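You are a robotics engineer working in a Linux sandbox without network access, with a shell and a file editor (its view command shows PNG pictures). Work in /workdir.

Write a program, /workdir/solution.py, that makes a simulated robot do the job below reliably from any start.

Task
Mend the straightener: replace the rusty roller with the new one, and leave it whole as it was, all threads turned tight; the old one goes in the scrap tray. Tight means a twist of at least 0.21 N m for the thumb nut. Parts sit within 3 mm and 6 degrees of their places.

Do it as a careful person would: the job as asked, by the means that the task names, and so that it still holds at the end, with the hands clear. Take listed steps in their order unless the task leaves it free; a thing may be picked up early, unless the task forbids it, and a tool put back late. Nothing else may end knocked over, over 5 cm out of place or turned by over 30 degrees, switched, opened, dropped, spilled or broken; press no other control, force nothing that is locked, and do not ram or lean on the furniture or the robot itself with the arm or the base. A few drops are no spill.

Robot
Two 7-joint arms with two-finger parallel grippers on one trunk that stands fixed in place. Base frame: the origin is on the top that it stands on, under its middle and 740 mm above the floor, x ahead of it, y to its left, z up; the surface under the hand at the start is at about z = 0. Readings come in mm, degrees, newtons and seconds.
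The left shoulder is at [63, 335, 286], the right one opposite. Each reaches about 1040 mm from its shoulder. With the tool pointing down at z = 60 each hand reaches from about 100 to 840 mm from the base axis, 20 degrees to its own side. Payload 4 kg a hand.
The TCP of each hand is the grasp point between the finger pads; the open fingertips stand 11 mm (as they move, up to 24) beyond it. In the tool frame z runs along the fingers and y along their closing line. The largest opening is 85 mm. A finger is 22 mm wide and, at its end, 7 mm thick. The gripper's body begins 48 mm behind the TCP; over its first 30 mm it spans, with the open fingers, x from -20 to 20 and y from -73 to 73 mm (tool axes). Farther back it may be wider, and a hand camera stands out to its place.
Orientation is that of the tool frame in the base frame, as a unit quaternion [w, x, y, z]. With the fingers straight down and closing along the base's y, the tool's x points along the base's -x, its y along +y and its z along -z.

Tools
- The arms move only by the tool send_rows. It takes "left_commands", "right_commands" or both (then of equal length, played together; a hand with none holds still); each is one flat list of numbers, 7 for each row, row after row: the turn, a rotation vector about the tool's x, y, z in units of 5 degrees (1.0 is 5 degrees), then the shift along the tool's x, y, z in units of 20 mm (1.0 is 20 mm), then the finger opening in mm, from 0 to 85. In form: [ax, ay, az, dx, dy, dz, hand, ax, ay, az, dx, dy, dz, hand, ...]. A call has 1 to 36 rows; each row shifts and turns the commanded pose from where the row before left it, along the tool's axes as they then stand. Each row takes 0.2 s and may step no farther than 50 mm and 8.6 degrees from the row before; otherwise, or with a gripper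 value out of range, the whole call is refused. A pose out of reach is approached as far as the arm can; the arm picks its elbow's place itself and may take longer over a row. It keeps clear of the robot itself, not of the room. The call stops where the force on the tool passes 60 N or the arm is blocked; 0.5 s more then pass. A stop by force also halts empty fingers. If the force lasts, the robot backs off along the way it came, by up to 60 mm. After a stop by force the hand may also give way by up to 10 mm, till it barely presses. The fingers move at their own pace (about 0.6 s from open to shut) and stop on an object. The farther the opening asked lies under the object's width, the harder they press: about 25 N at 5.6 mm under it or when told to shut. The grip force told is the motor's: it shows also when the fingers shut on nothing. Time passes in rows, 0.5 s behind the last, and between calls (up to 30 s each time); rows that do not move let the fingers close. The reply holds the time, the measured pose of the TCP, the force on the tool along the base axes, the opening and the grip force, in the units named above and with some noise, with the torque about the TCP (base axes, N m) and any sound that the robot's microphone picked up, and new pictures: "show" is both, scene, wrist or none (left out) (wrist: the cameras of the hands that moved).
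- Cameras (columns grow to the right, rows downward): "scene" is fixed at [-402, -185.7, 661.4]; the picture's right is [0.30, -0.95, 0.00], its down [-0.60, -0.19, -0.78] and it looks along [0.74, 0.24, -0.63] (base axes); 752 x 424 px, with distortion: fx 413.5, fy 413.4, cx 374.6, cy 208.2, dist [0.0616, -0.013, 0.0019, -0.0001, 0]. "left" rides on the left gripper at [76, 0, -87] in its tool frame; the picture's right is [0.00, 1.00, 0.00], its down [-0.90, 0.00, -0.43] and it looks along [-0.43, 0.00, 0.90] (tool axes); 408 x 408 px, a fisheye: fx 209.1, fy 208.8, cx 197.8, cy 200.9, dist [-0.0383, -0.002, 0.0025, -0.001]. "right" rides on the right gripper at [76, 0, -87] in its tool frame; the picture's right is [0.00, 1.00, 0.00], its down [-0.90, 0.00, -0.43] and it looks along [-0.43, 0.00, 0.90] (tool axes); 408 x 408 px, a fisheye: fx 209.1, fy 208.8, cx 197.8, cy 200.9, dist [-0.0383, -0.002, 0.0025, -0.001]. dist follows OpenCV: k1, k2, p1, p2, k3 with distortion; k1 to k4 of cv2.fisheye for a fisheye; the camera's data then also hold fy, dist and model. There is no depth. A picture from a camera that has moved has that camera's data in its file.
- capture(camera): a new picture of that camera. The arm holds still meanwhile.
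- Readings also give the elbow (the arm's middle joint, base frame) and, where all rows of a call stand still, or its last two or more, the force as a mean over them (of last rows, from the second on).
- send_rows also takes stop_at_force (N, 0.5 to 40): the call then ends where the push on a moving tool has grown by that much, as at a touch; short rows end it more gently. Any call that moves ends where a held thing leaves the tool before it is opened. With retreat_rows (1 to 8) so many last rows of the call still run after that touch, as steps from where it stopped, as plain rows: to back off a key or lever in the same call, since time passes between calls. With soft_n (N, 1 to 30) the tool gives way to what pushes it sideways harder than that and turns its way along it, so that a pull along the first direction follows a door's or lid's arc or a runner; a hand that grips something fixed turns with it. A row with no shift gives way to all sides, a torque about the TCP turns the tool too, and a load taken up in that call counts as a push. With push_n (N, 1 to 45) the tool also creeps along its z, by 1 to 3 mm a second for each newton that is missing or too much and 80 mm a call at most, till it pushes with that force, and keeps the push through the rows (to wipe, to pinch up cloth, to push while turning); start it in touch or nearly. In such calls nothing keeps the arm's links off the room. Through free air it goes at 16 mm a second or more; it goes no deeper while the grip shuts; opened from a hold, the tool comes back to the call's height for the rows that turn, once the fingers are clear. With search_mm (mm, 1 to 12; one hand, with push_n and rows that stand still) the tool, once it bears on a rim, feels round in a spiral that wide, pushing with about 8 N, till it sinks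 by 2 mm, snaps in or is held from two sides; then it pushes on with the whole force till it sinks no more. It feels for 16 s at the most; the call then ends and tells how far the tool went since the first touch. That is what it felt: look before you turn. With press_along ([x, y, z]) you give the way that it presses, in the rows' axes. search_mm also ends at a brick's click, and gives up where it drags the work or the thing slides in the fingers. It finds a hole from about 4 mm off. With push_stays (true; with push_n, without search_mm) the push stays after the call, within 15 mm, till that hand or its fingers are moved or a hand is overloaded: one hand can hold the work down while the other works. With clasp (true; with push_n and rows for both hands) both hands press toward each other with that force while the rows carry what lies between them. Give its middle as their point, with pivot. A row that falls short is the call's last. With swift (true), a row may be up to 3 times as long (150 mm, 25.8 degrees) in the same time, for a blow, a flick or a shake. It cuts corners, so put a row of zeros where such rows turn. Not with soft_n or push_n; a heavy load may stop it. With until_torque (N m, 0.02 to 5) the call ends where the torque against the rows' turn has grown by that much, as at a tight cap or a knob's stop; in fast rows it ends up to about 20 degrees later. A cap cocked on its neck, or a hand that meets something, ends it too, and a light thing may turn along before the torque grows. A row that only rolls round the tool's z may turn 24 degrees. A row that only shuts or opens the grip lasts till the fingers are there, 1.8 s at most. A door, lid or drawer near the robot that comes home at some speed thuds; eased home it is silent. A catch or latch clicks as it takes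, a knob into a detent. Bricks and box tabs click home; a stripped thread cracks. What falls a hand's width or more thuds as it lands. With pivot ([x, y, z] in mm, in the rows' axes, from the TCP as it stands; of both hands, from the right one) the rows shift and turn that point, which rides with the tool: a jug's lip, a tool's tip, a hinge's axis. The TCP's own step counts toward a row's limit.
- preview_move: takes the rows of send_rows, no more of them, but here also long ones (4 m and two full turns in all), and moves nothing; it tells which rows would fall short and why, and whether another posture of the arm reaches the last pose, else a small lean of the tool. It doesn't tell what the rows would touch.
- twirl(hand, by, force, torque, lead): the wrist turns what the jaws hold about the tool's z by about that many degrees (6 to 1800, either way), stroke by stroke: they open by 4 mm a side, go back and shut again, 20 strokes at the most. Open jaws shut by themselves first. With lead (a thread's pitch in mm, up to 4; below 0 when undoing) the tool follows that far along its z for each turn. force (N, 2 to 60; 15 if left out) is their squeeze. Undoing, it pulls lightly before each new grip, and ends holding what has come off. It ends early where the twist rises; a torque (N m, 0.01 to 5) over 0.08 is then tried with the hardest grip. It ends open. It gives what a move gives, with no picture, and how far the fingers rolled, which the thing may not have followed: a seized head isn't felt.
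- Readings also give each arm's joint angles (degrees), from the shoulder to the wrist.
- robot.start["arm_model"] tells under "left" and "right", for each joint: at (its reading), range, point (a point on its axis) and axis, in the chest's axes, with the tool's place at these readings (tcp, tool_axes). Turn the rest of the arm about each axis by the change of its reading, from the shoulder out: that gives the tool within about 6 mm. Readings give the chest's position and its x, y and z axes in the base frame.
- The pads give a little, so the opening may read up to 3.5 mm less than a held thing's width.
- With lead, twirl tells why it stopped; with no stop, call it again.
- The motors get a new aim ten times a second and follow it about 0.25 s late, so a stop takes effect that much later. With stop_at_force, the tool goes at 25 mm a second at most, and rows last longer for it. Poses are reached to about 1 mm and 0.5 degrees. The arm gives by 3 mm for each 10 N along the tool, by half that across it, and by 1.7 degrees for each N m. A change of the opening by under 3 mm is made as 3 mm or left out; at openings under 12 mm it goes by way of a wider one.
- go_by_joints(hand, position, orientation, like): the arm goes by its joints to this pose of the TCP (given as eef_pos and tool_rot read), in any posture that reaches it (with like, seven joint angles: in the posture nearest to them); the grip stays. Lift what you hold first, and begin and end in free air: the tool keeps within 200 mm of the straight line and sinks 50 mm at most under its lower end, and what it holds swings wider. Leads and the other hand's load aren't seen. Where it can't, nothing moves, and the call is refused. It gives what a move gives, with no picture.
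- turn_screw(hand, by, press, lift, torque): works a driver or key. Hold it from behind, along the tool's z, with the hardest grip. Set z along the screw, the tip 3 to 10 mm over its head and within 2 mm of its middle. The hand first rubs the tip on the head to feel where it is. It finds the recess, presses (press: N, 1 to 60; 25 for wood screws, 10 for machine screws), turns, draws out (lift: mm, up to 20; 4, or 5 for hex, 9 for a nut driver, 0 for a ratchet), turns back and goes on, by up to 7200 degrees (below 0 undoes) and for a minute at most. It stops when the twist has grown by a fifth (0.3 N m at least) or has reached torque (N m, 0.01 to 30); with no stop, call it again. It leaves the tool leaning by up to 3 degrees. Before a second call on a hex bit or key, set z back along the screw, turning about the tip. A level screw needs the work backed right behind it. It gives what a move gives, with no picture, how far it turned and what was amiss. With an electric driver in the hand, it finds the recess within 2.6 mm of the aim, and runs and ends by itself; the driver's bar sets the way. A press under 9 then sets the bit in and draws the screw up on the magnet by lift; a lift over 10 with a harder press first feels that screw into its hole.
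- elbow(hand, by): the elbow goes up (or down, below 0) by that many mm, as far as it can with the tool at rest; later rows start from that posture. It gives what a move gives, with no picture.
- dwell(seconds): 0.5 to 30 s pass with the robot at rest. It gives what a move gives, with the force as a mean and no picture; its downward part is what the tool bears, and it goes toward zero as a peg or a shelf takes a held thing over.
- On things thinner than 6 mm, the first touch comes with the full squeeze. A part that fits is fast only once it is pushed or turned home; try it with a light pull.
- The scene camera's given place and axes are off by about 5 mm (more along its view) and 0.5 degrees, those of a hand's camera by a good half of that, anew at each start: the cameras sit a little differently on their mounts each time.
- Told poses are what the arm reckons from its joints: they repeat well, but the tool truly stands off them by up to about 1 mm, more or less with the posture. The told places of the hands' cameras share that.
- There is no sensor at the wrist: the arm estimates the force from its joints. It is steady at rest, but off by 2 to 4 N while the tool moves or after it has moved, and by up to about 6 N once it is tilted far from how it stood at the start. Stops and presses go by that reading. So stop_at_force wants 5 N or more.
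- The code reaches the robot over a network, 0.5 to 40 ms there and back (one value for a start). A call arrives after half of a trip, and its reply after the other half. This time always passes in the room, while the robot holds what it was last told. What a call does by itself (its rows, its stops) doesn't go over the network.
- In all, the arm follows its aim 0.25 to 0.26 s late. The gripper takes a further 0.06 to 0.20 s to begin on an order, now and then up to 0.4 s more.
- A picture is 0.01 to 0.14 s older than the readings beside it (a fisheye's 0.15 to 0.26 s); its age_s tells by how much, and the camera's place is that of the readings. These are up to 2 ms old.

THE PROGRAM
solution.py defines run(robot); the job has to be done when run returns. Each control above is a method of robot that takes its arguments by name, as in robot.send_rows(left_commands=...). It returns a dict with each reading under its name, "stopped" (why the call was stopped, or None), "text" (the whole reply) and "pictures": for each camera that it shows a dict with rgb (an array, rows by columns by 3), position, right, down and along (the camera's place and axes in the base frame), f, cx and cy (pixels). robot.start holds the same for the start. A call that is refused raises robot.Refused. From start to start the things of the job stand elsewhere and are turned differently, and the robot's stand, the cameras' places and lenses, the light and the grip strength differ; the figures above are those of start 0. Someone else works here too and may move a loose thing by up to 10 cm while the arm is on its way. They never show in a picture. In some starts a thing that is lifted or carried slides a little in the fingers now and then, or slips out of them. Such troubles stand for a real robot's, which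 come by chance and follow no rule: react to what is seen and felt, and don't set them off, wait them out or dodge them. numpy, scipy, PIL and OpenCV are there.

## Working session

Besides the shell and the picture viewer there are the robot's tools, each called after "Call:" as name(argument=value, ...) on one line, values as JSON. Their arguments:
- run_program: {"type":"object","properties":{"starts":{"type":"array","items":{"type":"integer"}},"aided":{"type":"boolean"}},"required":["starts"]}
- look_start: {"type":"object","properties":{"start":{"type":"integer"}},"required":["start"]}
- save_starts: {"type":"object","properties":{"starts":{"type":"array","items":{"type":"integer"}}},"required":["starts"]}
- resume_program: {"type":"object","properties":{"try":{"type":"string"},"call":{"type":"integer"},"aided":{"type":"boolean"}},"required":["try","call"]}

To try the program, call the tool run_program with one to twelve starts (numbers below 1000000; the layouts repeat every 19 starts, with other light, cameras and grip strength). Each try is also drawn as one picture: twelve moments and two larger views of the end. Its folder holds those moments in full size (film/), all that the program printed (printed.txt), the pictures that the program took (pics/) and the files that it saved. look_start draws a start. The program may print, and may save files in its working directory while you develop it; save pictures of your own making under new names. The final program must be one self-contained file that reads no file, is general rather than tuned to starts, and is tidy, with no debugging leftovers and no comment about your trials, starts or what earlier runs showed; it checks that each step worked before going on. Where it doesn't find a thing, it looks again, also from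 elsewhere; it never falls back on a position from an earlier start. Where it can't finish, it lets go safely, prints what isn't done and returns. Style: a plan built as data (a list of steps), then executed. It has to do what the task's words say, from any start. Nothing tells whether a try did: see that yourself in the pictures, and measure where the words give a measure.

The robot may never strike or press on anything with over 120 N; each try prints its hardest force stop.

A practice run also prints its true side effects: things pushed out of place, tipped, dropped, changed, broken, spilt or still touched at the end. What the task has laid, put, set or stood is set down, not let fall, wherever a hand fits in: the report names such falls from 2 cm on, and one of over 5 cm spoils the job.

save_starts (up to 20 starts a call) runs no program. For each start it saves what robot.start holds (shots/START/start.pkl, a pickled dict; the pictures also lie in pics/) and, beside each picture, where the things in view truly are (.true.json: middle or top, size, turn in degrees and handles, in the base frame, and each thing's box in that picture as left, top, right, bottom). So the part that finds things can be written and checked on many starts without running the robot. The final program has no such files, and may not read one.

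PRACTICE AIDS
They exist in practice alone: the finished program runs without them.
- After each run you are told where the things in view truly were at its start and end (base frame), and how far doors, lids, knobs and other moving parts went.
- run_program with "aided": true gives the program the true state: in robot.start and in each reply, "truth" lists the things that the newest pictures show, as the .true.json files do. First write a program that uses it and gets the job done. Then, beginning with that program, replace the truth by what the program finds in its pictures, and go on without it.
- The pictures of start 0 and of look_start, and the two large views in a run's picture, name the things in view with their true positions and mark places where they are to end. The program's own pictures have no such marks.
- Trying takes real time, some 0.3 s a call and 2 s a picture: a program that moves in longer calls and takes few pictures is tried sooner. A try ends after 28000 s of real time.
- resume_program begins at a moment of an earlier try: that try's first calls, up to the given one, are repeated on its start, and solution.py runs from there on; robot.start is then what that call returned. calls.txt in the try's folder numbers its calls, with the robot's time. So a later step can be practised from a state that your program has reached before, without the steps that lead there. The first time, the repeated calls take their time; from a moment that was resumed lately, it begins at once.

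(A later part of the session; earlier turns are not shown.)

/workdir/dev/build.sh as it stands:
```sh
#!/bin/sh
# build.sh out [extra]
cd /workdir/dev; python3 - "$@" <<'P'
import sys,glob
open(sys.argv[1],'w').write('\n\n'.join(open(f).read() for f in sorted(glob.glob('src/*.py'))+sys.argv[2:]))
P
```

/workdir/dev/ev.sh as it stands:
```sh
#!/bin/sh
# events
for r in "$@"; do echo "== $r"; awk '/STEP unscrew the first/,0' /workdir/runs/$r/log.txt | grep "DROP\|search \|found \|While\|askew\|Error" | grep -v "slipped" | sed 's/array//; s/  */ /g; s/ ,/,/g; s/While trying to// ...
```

```bash
cd /workdir/dev; for d in ../runs/036_*; do echo -n "${d##*_} "; grep "  calib" $d/log.txt | tail -1 | sed 's/array//g; s/  */ /g' | cut -c1-120; done; N=34 ./ev.sh 036_start119
```

```text
start112  calib left 2 (([ 1.29, -0.68, 3.78]), ([-0.23, -0.23, -0.12]), ([0.96, 0.9 ]))
start113  calib right 2 (([ 2.22, -0.93, 1.93]), ([-0.46, 0.15, -0.11]), ([0.94, 0.65]))
start119  calib right 2 (([-0.91, 0.13, -2.27]), ([-0.55, -0.01, -0.17]), ([0.87, 0.92]))
start129  calib left 2 (([-1.09, 0.13, -0.77]), ([ 0.05, 0.46, -0.04]), ([0.81, 0.86]))
start130  calib right 2 (([0.21, 6.02, 0.78]), ([-0.22, 0.01, -0.11]), ([0.92, 0.95]))
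start88  calib right 2 (([3.32, 2.43, 0.57]), ([-0.44, 0.22, 0.12]), ([0.97, 0.92]))
start94  calib right 2 (([ 1.63, -0.97, 1.8 ]), ([-0.48, 0.46, -0.01]), ([0.97, 0.91]))
start95  calib right 2 (([-1.08, 2.79, 1.7 ]), ([-0.3 , -0.14, -0.08]), ([0.89, 0.91]))
start96  calib right 2 (([ 2.72, 0.61, -7.83]), ([-0.21, -0. , 0.07]), ([0.89, 0.94]))
start97  calib right 2 (([-1.74, 3.29, -0.97]), ([0.07, 0.73, 0.74]), ([0.97, 0.76]))
start98  calib right 2 (([ 2.98, -1.09, 2.04]), ([-0.07, -0.26, 0.18]), ([0.94, 0.81]))
start99  calib left 2 (([-2.73, 0.35, 2.94]), ([-0.47, 0.22, -0.33]), ([0.91, 0.96]))
== 036_start119
 search new roller False [24] (([248.37, -96.44, 0. ]), 0) sure 0.71 cpu 0.4
 found new roller [248.37 -96.44 -9.3 ] err [-0.63 0.56 0.7 ] tilt 0/0
 search tray False [38] (([849.28, 184.27, 0. ]), 0) sure 0.79 cpu 0.2
 search collar False [43] (([463.44, -29.01, 0. ]), 0) sure 0.83 cpu 0.2
 found collar [463.44 -29.01 -9.3 ] err [-0.56 -1.01 0.2 ] tilt 0/0
 search plate True [48] (([505.72, -16.22, 0. ]), 0) sure 0.97 cpu 0.4
 search plate True [49, 50] (([505.73, -15.57, 0. ]), 0) sure 0.93 cpu 0.6
 askew [505.84 -15.63 -8.75] 2 0.93
 found plate [505.73 -15.57 -9.3 ] err [-2.27 0.43 0.7 ] tilt 0/0
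 search first nut False [54] (([619.74, -33.44, 0. ]), 0) sure 0.28 cpu 0.6
 search first nut False [55, 56] (([310.74, -10.35, 0. ]), 0) sure 0.39 cpu 3.3
 search first nut False [57, 58] False sure 0.00 cpu 0.1
 search first nut False [59, 60] (([613.59, -45.62, 0. ]), 0) sure 0.36 cpu 3.5
 search first nut False [61, 62] (([614.04, -43.92, 0. ]), 0) sure 0.44 cpu 3.1
 search first nut False [63, 64] (([612.2, -45.81, 0. ]), 0) sure 0.37 cpu 0.3
 search first nut False [65, 66] (([603.13, -53.82, 0. ]), 0) sure 0.51 cpu 3.4
 search first nut False [67, 68] (([611.7, -53.16, 0. ]), 0) sure 0.33 cpu 0.3
 search first nut False [69, 70] (([ 276.72, -317.47, 0. ]), 0) sure 0.33 cpu 2.8
 search first nut False [71, 72] (([609.26, -38.47, 0. ]), 0) sure 0.40 cpu 3.4
 search first nut False [73, 74] (([609.8, -48.73, 0. ]), 0) sure 0.30 cpu 0.2
 search first nut False [75, 76] (([653.31, 226.13, 0. ]), 0) sure 0.31 cpu 2.9
 search first nut False [77, 78] (([596.76, -29.56, 0. ]), 0) sure 0.41 cpu 2.7
 search first nut False [79, 80] (([615.19, -43.95, 0. ]), 0) sure 0.32 cpu 0.3
 put the first washer back: the first nut is nowhere to be seen
 search first nut True [81] (([629.7, 95.68, 31.5 ]), 180) sure 0.54 cpu 26.5
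 search first nut True [82, 83] (([644.9, 93.65, 16.2 ]), 90) sure 0.39 cpu 8.7
 askew [644.95 92.91 5.44] 90 0.41
 search first nut True [84, 85] (([605.24, -36.17, 8.57]), 60) sure 0.67 cpu 66.3
 search first nut True [86, 87] (([606.6, -33.08, 16.2 ]), 90) sure 0.64 cpu 4.9
 askew [606.72 -33.28 5.93] 88 0.67
 found first nut [606.6 -33.08 6.9 ] err [-1.18 1.42 -0.1 ] tilt 90/90
```

```bash
cd /workdir/dev; ./build.sh ../solution.py; cd ..; wc -l solution.py; grep -n -i -E "truth|pickle|open\(|debug|print\(" solution.py; awk 'length>120' solution.py | wc -l; python3 -m pyflakes solution.py 2>&1 | head; python3 -c "import solution; print(len(solution.PLAN))"; cp solution.py dev/final_037.py
```

```text
1943 solution.py
1931:            print(f"While trying to {title}: {trouble}")
1941:            print("Not done:", "; ".join(title for title, *_ in PLAN[number:]))
1943:    print("The straightener is mended.")
0
python3.13: No module named pyflakes
21
```

Call:
run_program(starts=[141,142,143,144,145,146,147,148,149,150,151,152])

```text
start 141: the program ran to its end; ended at 1098 s after 397 calls; force stops 0; side effects: none; picture: runs/037_start141/film.png
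truly, at the start (base frame, mm): roller middle [532.0, -38.0, 29.0], turned 177.0 degrees; roller middle [458.0, -35.0, 29.0], turned 177.0 degrees; roller middle [384.0, -31.0, 29.0], turned 177.0 degrees; roller middle [260.0, -54.0, 9.0], turned -88.0 degrees; roller middle [423.0, 11.0, 29.0], turned 177.0 degrees; bridge plate middle [459.0, -13.0, 71.0], turned 177.0 degrees; black washer middle [572.0, 4.0, 64.0], turned 177.0 degrees; black washer middle [348.0, 15.0, 64.0], turned 177.0 degrees; thumb nut middle [572.0, 4.0, 81.0], turned 177.0 degrees; thumb nut middle [348.0, 15.0, 82.0], turned -78.0 degrees; rusty roller middle [497.0, 8.0, 29.0], turned 177.0 degrees; scrap top [742.0, -86.0, -2.0], turned 164.0 degrees; leaflet middle [437.0, -347.0, 127.0], turned 177.0 degrees; scrap tray middle [742.0, -86.0, 12.0], turned 164.0 degrees
truly, at the end (base frame, mm): roller middle [532.0, -38.0, 29.0], turned 177.0 degrees; roller middle [458.0, -35.0, 29.0], turned 177.0 degrees; roller middle [384.0, -31.0, 29.0], turned 177.0 degrees; roller middle [497.0, 8.0, 29.0], turned -145.0 degrees; roller middle [423.0, 11.0, 29.0], turned 177.0 degrees; bridge plate middle [459.0, -12.0, 71.0], turned 177.0 degrees; black washer middle [572.0, 5.0, 64.0], turned -19.0 degrees; black washer middle [348.0, 15.0, 64.0], turned 178.0 degrees; thumb nut middle [572.0, 4.0, 81.0], turned -177.0 degrees; thumb nut middle [348.0, 15.0, 81.0], turned -71.0 degrees; rusty roller middle [742.0, -89.0, 13.0], turned -151.0 degrees; scrap top [742.0, -86.0, -2.0], turned 164.0 degrees; leaflet middle [437.0, -347.0, 127.0], turned 177.0 degrees
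The straightener is mended.

start 142: the program ran to its end; ended at 1182 s after 412 calls; force stops 0; side effects: none; picture: runs/037_start142/film.png
truly, at the start (base frame, mm): roller middle [334.0, 111.0, 27.0], turned -131.0 degrees; roller middle [285.0, 55.0, 27.0], turned -131.0 degrees; roller middle [236.0, 0.0, 27.0], turned -131.0 degrees; roller middle [75.0, -69.0, 7.0], turned -12.0 degrees; roller middle [228.0, 56.0, 27.0], turned -131.0 degrees; bridge plate middle [269.0, 69.0, 68.0], turned -131.0 degrees; black washer middle [326.0, 168.0, 62.0], turned -131.0 degrees; black washer middle [178.0, 0.0, 62.0], turned -131.0 degrees; thumb nut middle [326.0, 168.0, 79.0], turned -17.0 degrees; thumb nut middle [178.0, 0.0, 79.0], turned -32.0 degrees; rusty roller middle [277.0, 112.0, 27.0], turned -131.0 degrees; scrap top [523.0, 135.0, -4.0], turned -151.0 degrees; leaflet middle [443.0, -240.0, 124.0], turned -130.0 degrees; scrap tray middle [523.0, 135.0, 9.0], turned -151.0 degrees
truly, at the end (base frame, mm): roller middle [334.0, 111.0, 27.0], turned -131.0 degrees; roller middle [285.0, 55.0, 27.0], turned -131.0 degrees; roller middle [236.0, 0.0, 27.0], turned -131.0 degrees; roller middle [277.0, 112.0, 27.0], turned 99.0 degrees; roller middle [228.0, 56.0, 27.0], turned -131.0 degrees; bridge plate middle [268.0, 70.0, 69.0], turned -131.0 degrees; black washer middle [326.0, 169.0, 62.0], turned -131.0 degrees; black washer middle [177.0, 1.0, 62.0], turned -130.0 degrees; thumb nut middle [326.0, 168.0, 78.0], turned -14.0 degrees; thumb nut middle [178.0, 0.0, 78.0], turned -170.0 degrees; rusty roller middle [523.0, 135.0, 11.0], turned -136.0 degrees; scrap top [523.0, 135.0, -4.0], turned -151.0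 degrees; leaflet middle [443.0, -240.0, 124.0], turned -130.0 degrees
The straightener is mended.

start 143: the program ran to its end; ended at 1057 s after 398 calls; force stops 0; side effects: none; picture: runs/037_start143/film.png
truly, at the start (base frame, mm): roller middle [338.0, -85.0, 31.0], turned -91.0 degrees; roller middle [337.0, -159.0, 31.0], turned -91.0 degrees; roller middle [336.0, -233.0, 31.0], turned -91.0 degrees; roller middle [148.0, -140.0, 11.0], turned -83.0 degrees; roller middle [292.0, -196.0, 31.0], turned -91.0 degrees; bridge plate middle [315.0, -159.0, 73.0], turned -91.0 degrees; black washer middle [294.0, -47.0, 67.0], turned -91.0 degrees; black washer middle [291.0, -271.0, 67.0], turned -91.0 degrees; thumb nut middle [294.0, -47.0, 83.0], turned -91.0 degrees; thumb nut middle [291.0, -271.0, 85.0], turned -168.0 degrees; rusty roller middle [293.0, -122.0, 31.0], turned -91.0 degrees; scrap top [426.0, 212.0, 0.0], turned -120.0 degrees; leaflet middle [611.0, -122.0, 129.0], turned -95.0 degrees; scrap tray middle [426.0, 212.0, 14.0], turned -120.0 degrees
truly, at the end (base frame, mm): roller middle [338.0, -85.0, 31.0], turned -91.0 degrees; roller middle [337.0, -159.0, 31.0], turned -91.0 degrees; roller middle [336.0, -233.0, 31.0], turned -91.0 degrees; roller middle [293.0, -122.0, 31.0], turned -98.0 degrees; roller middle [292.0, -196.0, 31.0], turned -91.0 degrees; bridge plate middle [315.0, -160.0, 73.0], turned -91.0 degrees; black washer middle [294.0, -47.0, 67.0], turned -93.0 degrees; black washer middle [291.0, -270.0, 67.0], turned -90.0 degrees; thumb nut middle [294.0, -47.0, 83.0], turned -82.0 degrees; thumb nut middle [291.0, -271.0, 83.0], turned -39.0 degrees; rusty roller middle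 [426.0, 207.0, 15.0], turned -15.0 degrees; scrap top [426.0, 212.0, 0.0], turned -120.0 degrees
The straightener is mended.

start 144: the program ran to its end; ended at 1124 s after 421 calls; force stops 0; side effects: none; picture: runs/037_start144/film.png
truly, at the start (base frame, mm): roller middle [285.0, 170.0, 27.0], turned -105.0 degrees; roller middle [266.0, 98.0, 27.0], turned -105.0 degrees; roller middle [247.0, 27.0, 27.0], turned -105.0 degrees; roller middle [111.0, 18.0, 7.0], turned 75.0 degrees; roller middle [214.0, 74.0, 27.0], turned -105.0 degrees; bridge plate middle [244.0, 104.0, 69.0], turned -105.0 degrees; black washer middle [252.0, 218.0, 63.0], turned -105.0 degrees; black washer middle [195.0, 1.0, 63.0], turned -105.0 degrees; thumb nut middle [252.0, 218.0, 79.0], turned -105.0 degrees; thumb nut middle [195.0, 1.0, 80.0], turned 4.0 degrees; rusty roller middle [233.0, 145.0, 27.0], turned -105.0 degrees; scrap top [353.0, 371.0, -4.0], turned -101.0 degrees; leaflet middle [506.0, 9.0, 125.0], turned -86.0 degrees; scrap tray middle [353.0, 371.0, 10.0], turned -101.0 degrees
truly, at the end (base frame, mm): roller middle [285.0, 170.0, 27.0], turned -105.0 degrees; roller middle [266.0, 98.0, 27.0], turned -105.0 degrees; roller middle [247.0, 27.0, 27.0], turned -105.0 degrees; roller middle [233.0, 145.0, 27.0], turned 152.0 degrees; roller middle [214.0, 74.0, 27.0], turned -105.0 degrees; bridge plate middle [244.0, 104.0, 69.0], turned -105.0 degrees; black washer middle [251.0, 218.0, 63.0], turned -106.0 degrees; thumb nut middle [252.0, 218.0, 79.0], turned 86.0 degrees; thumb nut middle [195.0, 1.0, 79.0], turned -6.0 degrees; rusty roller middle [354.0, 371.0, 11.0], turned 49.0 degrees; scrap top [353.0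, 372.0, -4.0], turned -101.0 degrees
The straightener is mended.

start 145: the program ran to its end; ended at 1194 s after 417 calls; force stops 0; side effects: none; picture: runs/037_start145/film.png
truly, at the start (base frame, mm): roller middle [227.0, 72.0, 30.0], turned -75.0 degrees; roller middle [246.0, 0.0, 30.0], turned -75.0 degrees; roller middle [265.0, -72.0, 30.0], turned -75.0 degrees; roller middle [99.0, -215.0, 10.0], turned -155.0 degrees; roller middle [213.0, -47.0, 30.0], turned -75.0 degrees; bridge plate middle [224.0, -6.0, 71.0], turned -75.0 degrees; black washer middle [175.0, 97.0, 65.0], turned -75.0 degrees; black washer middle [232.0, -120.0, 65.0], turned -75.0 degrees; thumb nut middle [175.0, 97.0, 81.0], turned -75.0 degrees; thumb nut middle [232.0, -120.0, 81.0], turned -75.0 degrees; rusty roller middle [194.0, 25.0, 30.0], turned -75.0 degrees; scrap top [255.0, 354.0, -1.0], turned -60.0 degrees; leaflet middle [481.0, 52.0, 127.0], turned -79.0 degrees; scrap tray middle [255.0, 354.0, 12.0], turned -60.0 degrees
truly, at the end (base frame, mm): roller middle [227.0, 72.0, 30.0], turned -75.0 degrees; roller middle [246.0, 0.0, 30.0], turned -75.0 degrees; roller middle [265.0, -72.0, 30.0], turned -75.0 degrees; roller middle [194.0, 25.0, 30.0], turned 92.0 degrees; roller middle [213.0, -47.0, 30.0], turned -75.0 degrees; bridge plate middle [224.0, -6.0, 71.0], turned -75.0 degrees; black washer middle [174.0, 98.0, 65.0], turned 89.0 degrees; black washer middle [232.0, -120.0, 65.0], turned -63.0 degrees; thumb nut middle [175.0, 97.0, 81.0], turned -54.0 degrees; thumb nut middle [232.0, -120.0, 81.0], turned -69.0 degrees; rusty roller middle [253.0, 355.0, 14.0], turned -110.0 degrees; scrap top [255.0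, 354.0, -1.0], turned -60.0 degrees
The straightener is mended.

start 146: the program ran to its end; ended at 1297 s after 482 calls; force stops 0; side effects: none; picture: runs/037_start146/film.png
truly, at the start (base frame, mm): roller middle [202.0, -75.0, 28.0], turned -101.0 degrees; roller middle [188.0, -148.0, 28.0], turned -101.0 degrees; roller middle [174.0, -220.0, 28.0], turned -101.0 degrees; roller middle [246.0, -214.0, 8.0], turned 102.0 degrees; roller middle [138.0, -176.0, 28.0], turned -101.0 degrees; bridge plate middle [166.0, -144.0, 70.0], turned -101.0 degrees; black washer middle [166.0, -29.0, 63.0], turned -101.0 degrees; black washer middle [124.0, -250.0, 63.0], turned -101.0 degrees; thumb nut middle [166.0, -29.0, 81.0], turned -137.0 degrees; thumb nut middle [124.0, -250.0, 80.0], turned -101.0 degrees; rusty roller middle [152.0, -103.0, 28.0], turned -101.0 degrees; scrap top [328.0, 166.0, -3.0], turned -67.0 degrees; leaflet middle [434.0, -276.0, 126.0], turned -114.0 degrees; scrap tray middle [328.0, 166.0, 11.0], turned -67.0 degrees
truly, at the end (base frame, mm): roller middle [202.0, -75.0, 28.0], turned -101.0 degrees; roller middle [188.0, -148.0, 28.0], turned -101.0 degrees; roller middle [174.0, -220.0, 28.0], turned -101.0 degrees; roller middle [151.0, -103.0, 28.0], turned 16.0 degrees; roller middle [138.0, -176.0, 28.0], turned -101.0 degrees; bridge plate middle [167.0, -143.0, 70.0], turned -101.0 degrees; black washer middle [123.0, -249.0, 63.0], turned -100.0 degrees; thumb nut middle [166.0, -29.0, 80.0], turned 46.0 degrees; thumb nut middle [124.0, -250.0, 80.0], turned 3.0 degrees; rusty roller middle [327.0, 166.0, 12.0], turned -37.0 degrees; scrap top [328.0, 166.0, -3.0], turned -67.0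 degrees
The straightener is mended.

start 147: the program ran to its end; ended at 1133 s after 405 calls; force stops 0; side effects: none; picture: runs/037_start147/film.png
truly, at the start (base frame, mm): roller middle [409.0, 145.0, 26.0], turned -142.0 degrees; roller middle [351.0, 100.0, 26.0], turned -142.0 degrees; roller middle [293.0, 54.0, 26.0], turned -142.0 degrees; roller middle [197.0, -63.0, 6.0], turned -114.0 degrees; roller middle [295.0, 111.0, 26.0], turned -142.0 degrees; bridge plate middle [337.0, 117.0, 67.0], turned -142.0 degrees; black washer middle [412.0, 203.0, 61.0], turned -142.0 degrees; black washer middle [236.0, 65.0, 61.0], turned -142.0 degrees; thumb nut middle [412.0, 203.0, 78.0], turned -159.0 degrees; thumb nut middle [236.0, 65.0, 77.0], turned -142.0 degrees; rusty roller middle [353.0, 157.0, 26.0], turned -142.0 degrees; scrap top [580.0, 290.0, -5.0], turned -139.0 degrees; leaflet middle [550.0, -42.0, 123.0], turned -139.0 degrees; scrap tray middle [580.0, 290.0, 8.0], turned -139.0 degrees
truly, at the end (base frame, mm): roller middle [409.0, 145.0, 26.0], turned -142.0 degrees; roller middle [351.0, 100.0, 26.0], turned -142.0 degrees; roller middle [293.0, 54.0, 26.0], turned -142.0 degrees; roller middle [353.0, 157.0, 26.0], turned -131.0 degrees; bronze collar middle [353.0, 157.0, 45.0], turned -150.0 degrees; roller middle [295.0, 111.0, 26.0], turned -142.0 degrees; bronze collar middle [295.0, 111.0, 45.0], turned -142.0 degrees; bridge plate middle [337.0, 117.0, 67.0], turned -142.0 degrees; black washer middle [412.0, 204.0, 61.0], turned -17.0 degrees; black washer middle [235.0, 65.0, 61.0], turned -129.0 degrees; thumb nut middle [412.0, 203.0, 77.0], turned 13.0 degrees; thumb nut middle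 [236.0, 65.0, 77.0], turned -128.0 degrees; rusty roller middle [579.0, 287.0, 10.0], turned -94.0 degrees; scrap top [580.0, 290.0, -5.0], turned -139.0 degrees
The straightener is mended.

start 148: the program ran to its end; ended at 1143 s after 400 calls; force stops 0; side effects: none; picture: runs/037_start148/film.png
truly, at the start (base frame, mm): roller middle [408.0, 228.0, 29.0], turned -143.0 degrees; roller middle [348.0, 184.0, 29.0], turned -143.0 degrees; roller middle [289.0, 140.0, 29.0], turned -143.0 degrees; roller middle [103.0, 92.0, 9.0], turned 153.0 degrees; roller middle [293.0, 197.0, 29.0], turned -143.0 degrees; bridge plate middle [335.0, 201.0, 71.0], turned -143.0 degrees; black washer middle [412.0, 286.0, 64.0], turned -143.0 degrees; black washer middle [232.0, 152.0, 64.0], turned -143.0 degrees; thumb nut middle [412.0, 286.0, 80.0], turned -143.0 degrees; thumb nut middle [232.0, 152.0, 82.0], turned 53.0 degrees; rusty roller middle [352.0, 241.0, 29.0], turned -143.0 degrees; scrap top [612.0, 426.0, -2.0], turned -139.0 degrees; leaflet middle [476.0, 38.0, 127.0], turned -127.0 degrees; scrap tray middle [612.0, 426.0, 11.0], turned -139.0 degrees
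truly, at the end (base frame, mm): roller middle [408.0, 228.0, 29.0], turned -143.0 degrees; bronze collar middle [408.0, 228.0, 48.0], turned -143.0 degrees; roller middle [348.0, 184.0, 29.0], turned -143.0 degrees; bronze collar middle [348.0, 184.0, 48.0], turned -143.0 degrees; roller middle [289.0, 140.0, 29.0], turned -143.0 degrees; bronze collar middle [289.0, 140.0, 48.0], turned -143.0 degrees; roller middle [352.0, 241.0, 29.0], turned 101.0 degrees; roller middle [293.0, 197.0, 29.0], turned -143.0 degrees; bridge plate middle [336.0, 201.0, 71.0], turned -143.0 degrees; black washer middle [412.0, 286.0, 64.0], turned -173.0 degrees; black washer middle [232.0, 152.0, 64.0], turned -143.0 degrees; thumb nut middle [412.0, 286.0, 80.0], turned -134.0 degrees; thumb nut middle [232.0, 152.0, 80.0], turned 22.0 degrees; rusty roller middle [610.0, 425.0, 13.0], turned -168.0 degrees; scrap top [612.0, 426.0, -2.0], turned -139.0 degrees
The straightener is mended.

start 149: the program ran to its end; ended at 1205 s after 465 calls; force stops 0; side effects: none; picture: runs/037_start149/film.png
truly, at the start (base frame, mm): roller middle [181.0, 24.0, 32.0], turned -39.0 degrees; roller middle [239.0, -22.0, 32.0], turned -39.0 degrees; roller middle [296.0, -68.0, 32.0], turned -39.0 degrees; roller middle [104.0, -119.0, 12.0], turned 179.0 degrees; roller middle [240.0, -79.0, 32.0], turned -39.0 degrees; bridge plate middle [225.0, -39.0, 74.0], turned -39.0 degrees; black washer middle [124.0, 14.0, 67.0], turned -39.0 degrees; black washer middle [299.0, -126.0, 67.0], turned -39.0 degrees; thumb nut middle [124.0, 14.0, 84.0], turned -37.0 degrees; thumb nut middle [299.0, -126.0, 83.0], turned -39.0 degrees; rusty roller middle [182.0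, -33.0, 32.0], turned -39.0 degrees; scrap top [24.0, 189.0, 1.0], turned -40.0 degrees; leaflet middle [424.0, 106.0, 129.0], turned -57.0 degrees
truly, at the end (base frame, mm): roller middle [181.0, 24.0, 32.0], turned -39.0 degrees; roller middle [239.0, -22.0, 32.0], turned -39.0 degrees; roller middle [296.0, -68.0, 32.0], turned -39.0 degrees; roller middle [182.0, -33.0, 32.0], turned -143.0 degrees; roller middle [240.0, -79.0, 32.0], turned -39.0 degrees; bridge plate middle [225.0, -40.0, 74.0], turned -38.0 degrees; black washer middle [123.0, 14.0, 67.0], turned -40.0 degrees; black washer middle [299.0, -126.0, 67.0], turned -43.0 degrees; thumb nut middle [124.0, 14.0, 83.0], turned -150.0 degrees; thumb nut middle [299.0, -126.0, 83.0], turned -30.0 degrees; rusty roller middle [21.0, 191.0, 16.0], turned 35.0 degrees; scrap top [24.0, 189.0, 1.0], turned -40.0 degrees; leaflet middle [424.0, 106.0, 129.0], turned -57.0 degrees
The straightener is mended.

start 150: the program ran to its end; ended at 1081 s after 390 calls; force stops 0; side effects: none; picture: runs/037_start150/film.png
truly, at the start (base frame, mm): roller middle [470.0, 83.0, 34.0], turned -168.0 degrees; roller middle [397.0, 68.0, 34.0], turned -168.0 degrees; roller middle [325.0, 53.0, 34.0], turned -168.0 degrees; roller middle [387.0, 204.0, 14.0], turned 104.0 degrees; roller middle [352.0, 104.0, 34.0], turned -168.0 degrees; bridge plate middle [393.0, 89.0, 76.0], turned -168.0 degrees; black washer middle [498.0, 134.0, 69.0], turned -168.0 degrees; black washer middle [279.0, 88.0, 69.0], turned -168.0 degrees; thumb nut middle [498.0, 134.0, 85.0], turned -168.0 degrees; thumb nut middle [279.0, 88.0, 87.0], turned -127.0 degrees; rusty roller middle [425.0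, 118.0, 34.0], turned -168.0 degrees; scrap top [673.0, 170.0, 3.0], turned -136.0 degrees; leaflet middle [402.0, -151.0, 131.0], turned 175.0 degrees; scrap tray middle [673.0, 170.0, 16.0], turned -136.0 degrees
truly, at the end (base frame, mm): roller middle [470.0, 83.0, 34.0], turned -168.0 degrees; bronze collar middle [470.0, 83.0, 53.0], turned -168.0 degrees; roller middle [397.0, 68.0, 34.0], turned -168.0 degrees; bronze collar middle [397.0, 68.0, 53.0], turned -168.0 degrees; roller middle [325.0, 53.0, 34.0], turned -168.0 degrees; bronze collar middle [325.0, 53.0, 53.0], turned -168.0 degrees; bronze collar middle [425.0, 119.0, 53.0], turned 171.0 degrees; roller middle [352.0, 104.0, 34.0], turned -168.0 degrees; bronze collar middle [352.0, 104.0, 53.0], turned -168.0 degrees; bridge plate middle [393.0, 90.0, 76.0], turned -168.0 degrees; black washer middle [499.0, 134.0, 69.0], turned -168.0 degrees; thumb nut middle [498.0, 134.0, 85.0], turned -159.0 degrees; thumb nut middle [279.0, 88.0, 85.0], turned -149.0 degrees; rusty roller middle [671.0, 168.0, 18.0], turned 164.0 degrees; scrap top [674.0, 170.0, 3.0], turned -136.0 degrees; leaflet middle [402.0, -151.0, 131.0], turned 175.0 degrees
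The straightener is mended.

start 151: the program ran to its end; ended at 1062 s after 404 calls; force stops 0; side effects: none; picture: runs/037_start151/film.png
truly, at the start (base frame, mm): roller middle [314.0, -59.0, 31.0], turned -89.0 degrees; roller middle [315.0, -133.0, 31.0], turned -89.0 degrees; roller middle [316.0, -207.0, 31.0], turned -89.0 degrees; roller middle [227.0, -353.0, 11.0], turned 55.0 degrees; roller middle [271.0, -170.0, 31.0], turned -89.0 degrees; bridge plate middle [293.0, -133.0, 73.0], turned -89.0 degrees; black washer middle [270.0, -21.0, 66.0], turned -89.0 degrees; black washer middle [272.0, -245.0, 66.0], turned -89.0 degrees; thumb nut middle [270.0, -21.0, 83.0], turned -89.0 degrees; thumb nut middle [272.0, -245.0, 85.0], turned -145.0 degrees; rusty roller middle [271.0, -96.0, 31.0], turned -89.0 degrees; scrap top [442.0, 201.0, 0.0], turned -54.0 degrees; leaflet middle [591.0, -204.0, 129.0], turned -96.0 degrees; scrap tray middle [442.0, 201.0, 14.0], turned -54.0 degrees
truly, at the end (base frame, mm): roller middle [314.0, -59.0, 31.0], turned -89.0 degrees; roller middle [315.0, -133.0, 31.0], turned -89.0 degrees; roller middle [316.0, -207.0, 31.0], turned -89.0 degrees; roller middle [271.0, -96.0, 31.0], turned 44.0 degrees; roller middle [271.0, -170.0, 31.0], turned -89.0 degrees; bridge plate middle [293.0, -133.0, 73.0], turned -90.0 degrees; black washer middle [270.0, -21.0, 66.0], turned -91.0 degrees; black washer middle [272.0, -245.0, 66.0], turned 45.0 degrees; thumb nut middle [270.0, -21.0, 83.0], turned -75.0 degrees; thumb nut middle [272.0, -245.0, 83.0], turned -5.0 degrees; rusty roller middle [439.0, 200.0, 15.0], turned -24.0 degrees; scrap top [442.0, 201.0, 0.0], turned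 -54.0 degrees
The straightener is mended.

start 152: the program ran to its end; ended at 1048 s after 396 calls; force stops 0; side effects: none; picture: runs/037_start152/film.png
truly, at the start (base frame, mm): roller middle [260.0, -21.0, 35.0], turned -120.0 degrees; roller middle [222.0, -85.0, 35.0], turned -120.0 degrees; roller middle [184.0, -149.0, 35.0], turned -120.0 degrees; roller middle [4.0, -164.0, 15.0], turned -61.0 degrees; bronze collar middle [203.0, -31.0, 54.0], turned -120.0 degrees; roller middle [165.0, -95.0, 35.0], turned -120.0 degrees; bronze collar middle [165.0, -95.0, 54.0], turned -120.0 degrees; bridge plate middle [203.0, -74.0, 77.0], turned -120.0 degrees; black washer middle [241.0, 34.0, 70.0], turned -120.0 degrees; black washer middle [127.0, -159.0, 70.0], turned -120.0 degrees; thumb nut middle [241.0, 34.0, 86.0], turned -120.0 degrees; thumb nut middle [127.0, -159.0, 89.0], turned -151.0 degrees; rusty roller middle [203.0, -31.0, 35.0], turned -120.0 degrees; scrap top [364.0, 188.0, 4.0], turned -92.0 degrees; leaflet middle [447.0, -196.0, 132.0], turned -119.0 degrees; scrap tray middle [364.0, 188.0, 17.0], turned -92.0 degrees
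truly, at the end (base frame, mm): roller middle [260.0, -21.0, 35.0], turned -120.0 degrees; roller middle [222.0, -85.0, 35.0], turned -120.0 degrees; roller middle [184.0, -149.0, 35.0], turned -120.0 degrees; roller middle [203.0, -30.0, 35.0], turned -10.0 degrees; bronze collar middle [203.0, -31.0, 54.0], turned -124.0 degrees; roller middle [165.0, -95.0, 35.0], turned -120.0 degrees; bronze collar middle [165.0, -95.0, 54.0], turned -120.0 degrees; bridge plate middle [203.0, -73.0, 77.0], turned -121.0 degrees; black washer middle [241.0, 35.0, 70.0], turned -122.0 degrees; black washer middle [127.0, -159.0, 70.0], turned -132.0 degrees; thumb nut middle [241.0, 34.0, 86.0], turned -119.0 degrees; thumb nut middle [127.0, -159.0, 86.0], turned -9.0 degrees; rusty roller middle [365.0, 188.0, 19.0], turned -32.0 degrees; scrap top [364.0, 188.0, 4.0], turned -92.0 degrees; leaflet middle [447.0, -196.0, 132.0], turned -119.0 degrees
The straightener is mended.
```

View /workdir/runs/037_start147/film.png

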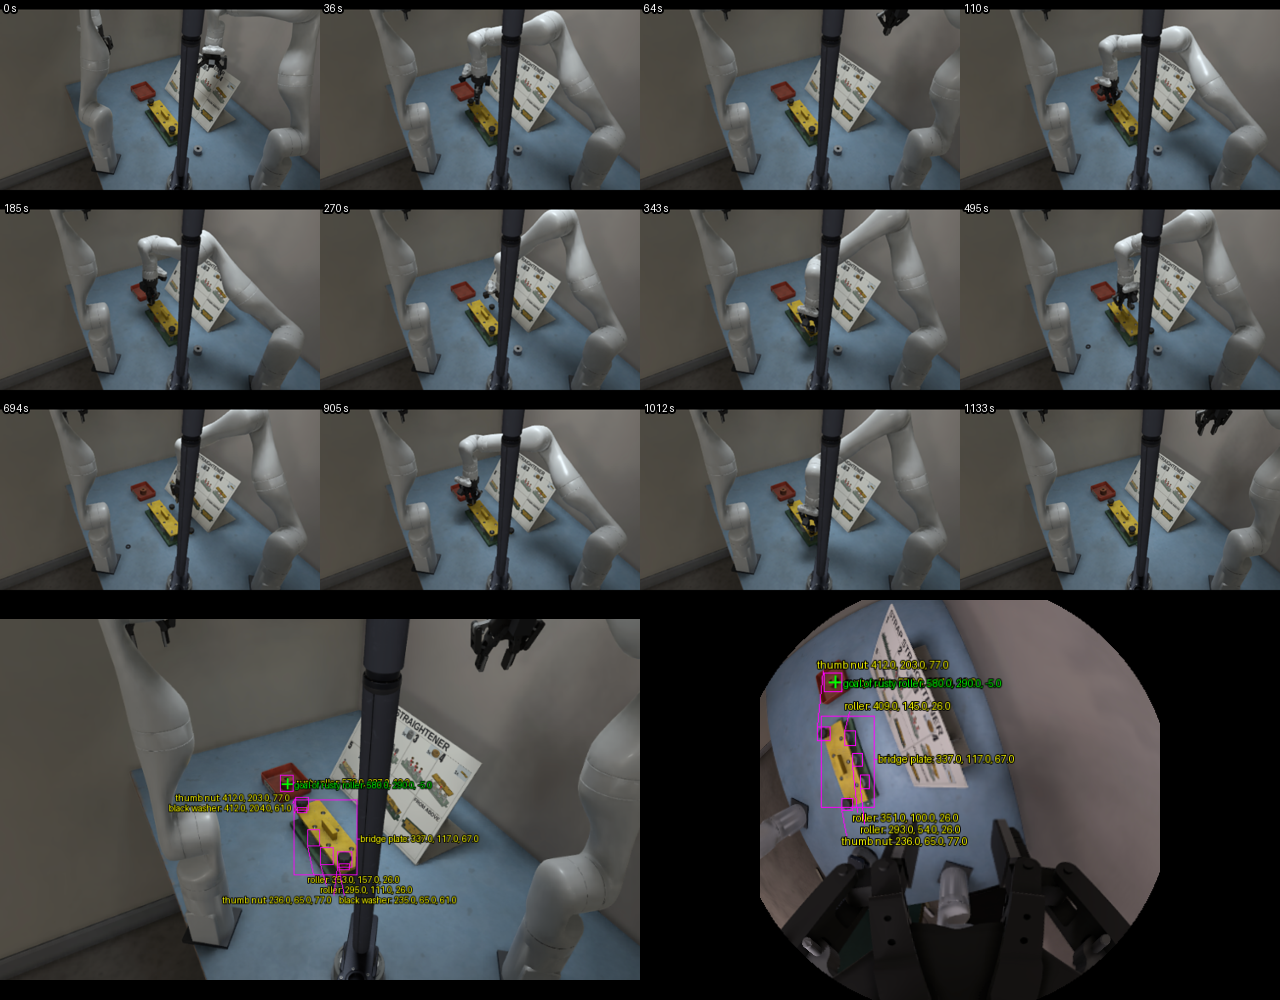

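```bash
cd /workdir && cmp solution.py dev/final_037.py && echo same && wc -l solution.py && grep -n -i -E "open\(|pickle|truth|imwrite|\.save\(|debug|start [0-9]|trial" solution.py | head; ls runs | tail -15
```

```text
same
1943 solution.py
657:        def outward(trial):
658:            return trial[-1] + np.concatenate([
660:                for line, place in zip(outlines, places_for(trial[:-1]))])
1811:            trial = pose(offset) @ tool
1812:            hand.move(backed_off(trial, short + 5))
1813:            short = hand.feel(trial, beyond=6, slow=short + 5)
1817:                return backed_off(trial, short)
036_start98
036_start99
037_start141
037_start142
037_start143
037_start144
037_start145
037_start146
037_start147
037_start148
037_start149
037_start150
037_start151
037_start152
x029_start51
```

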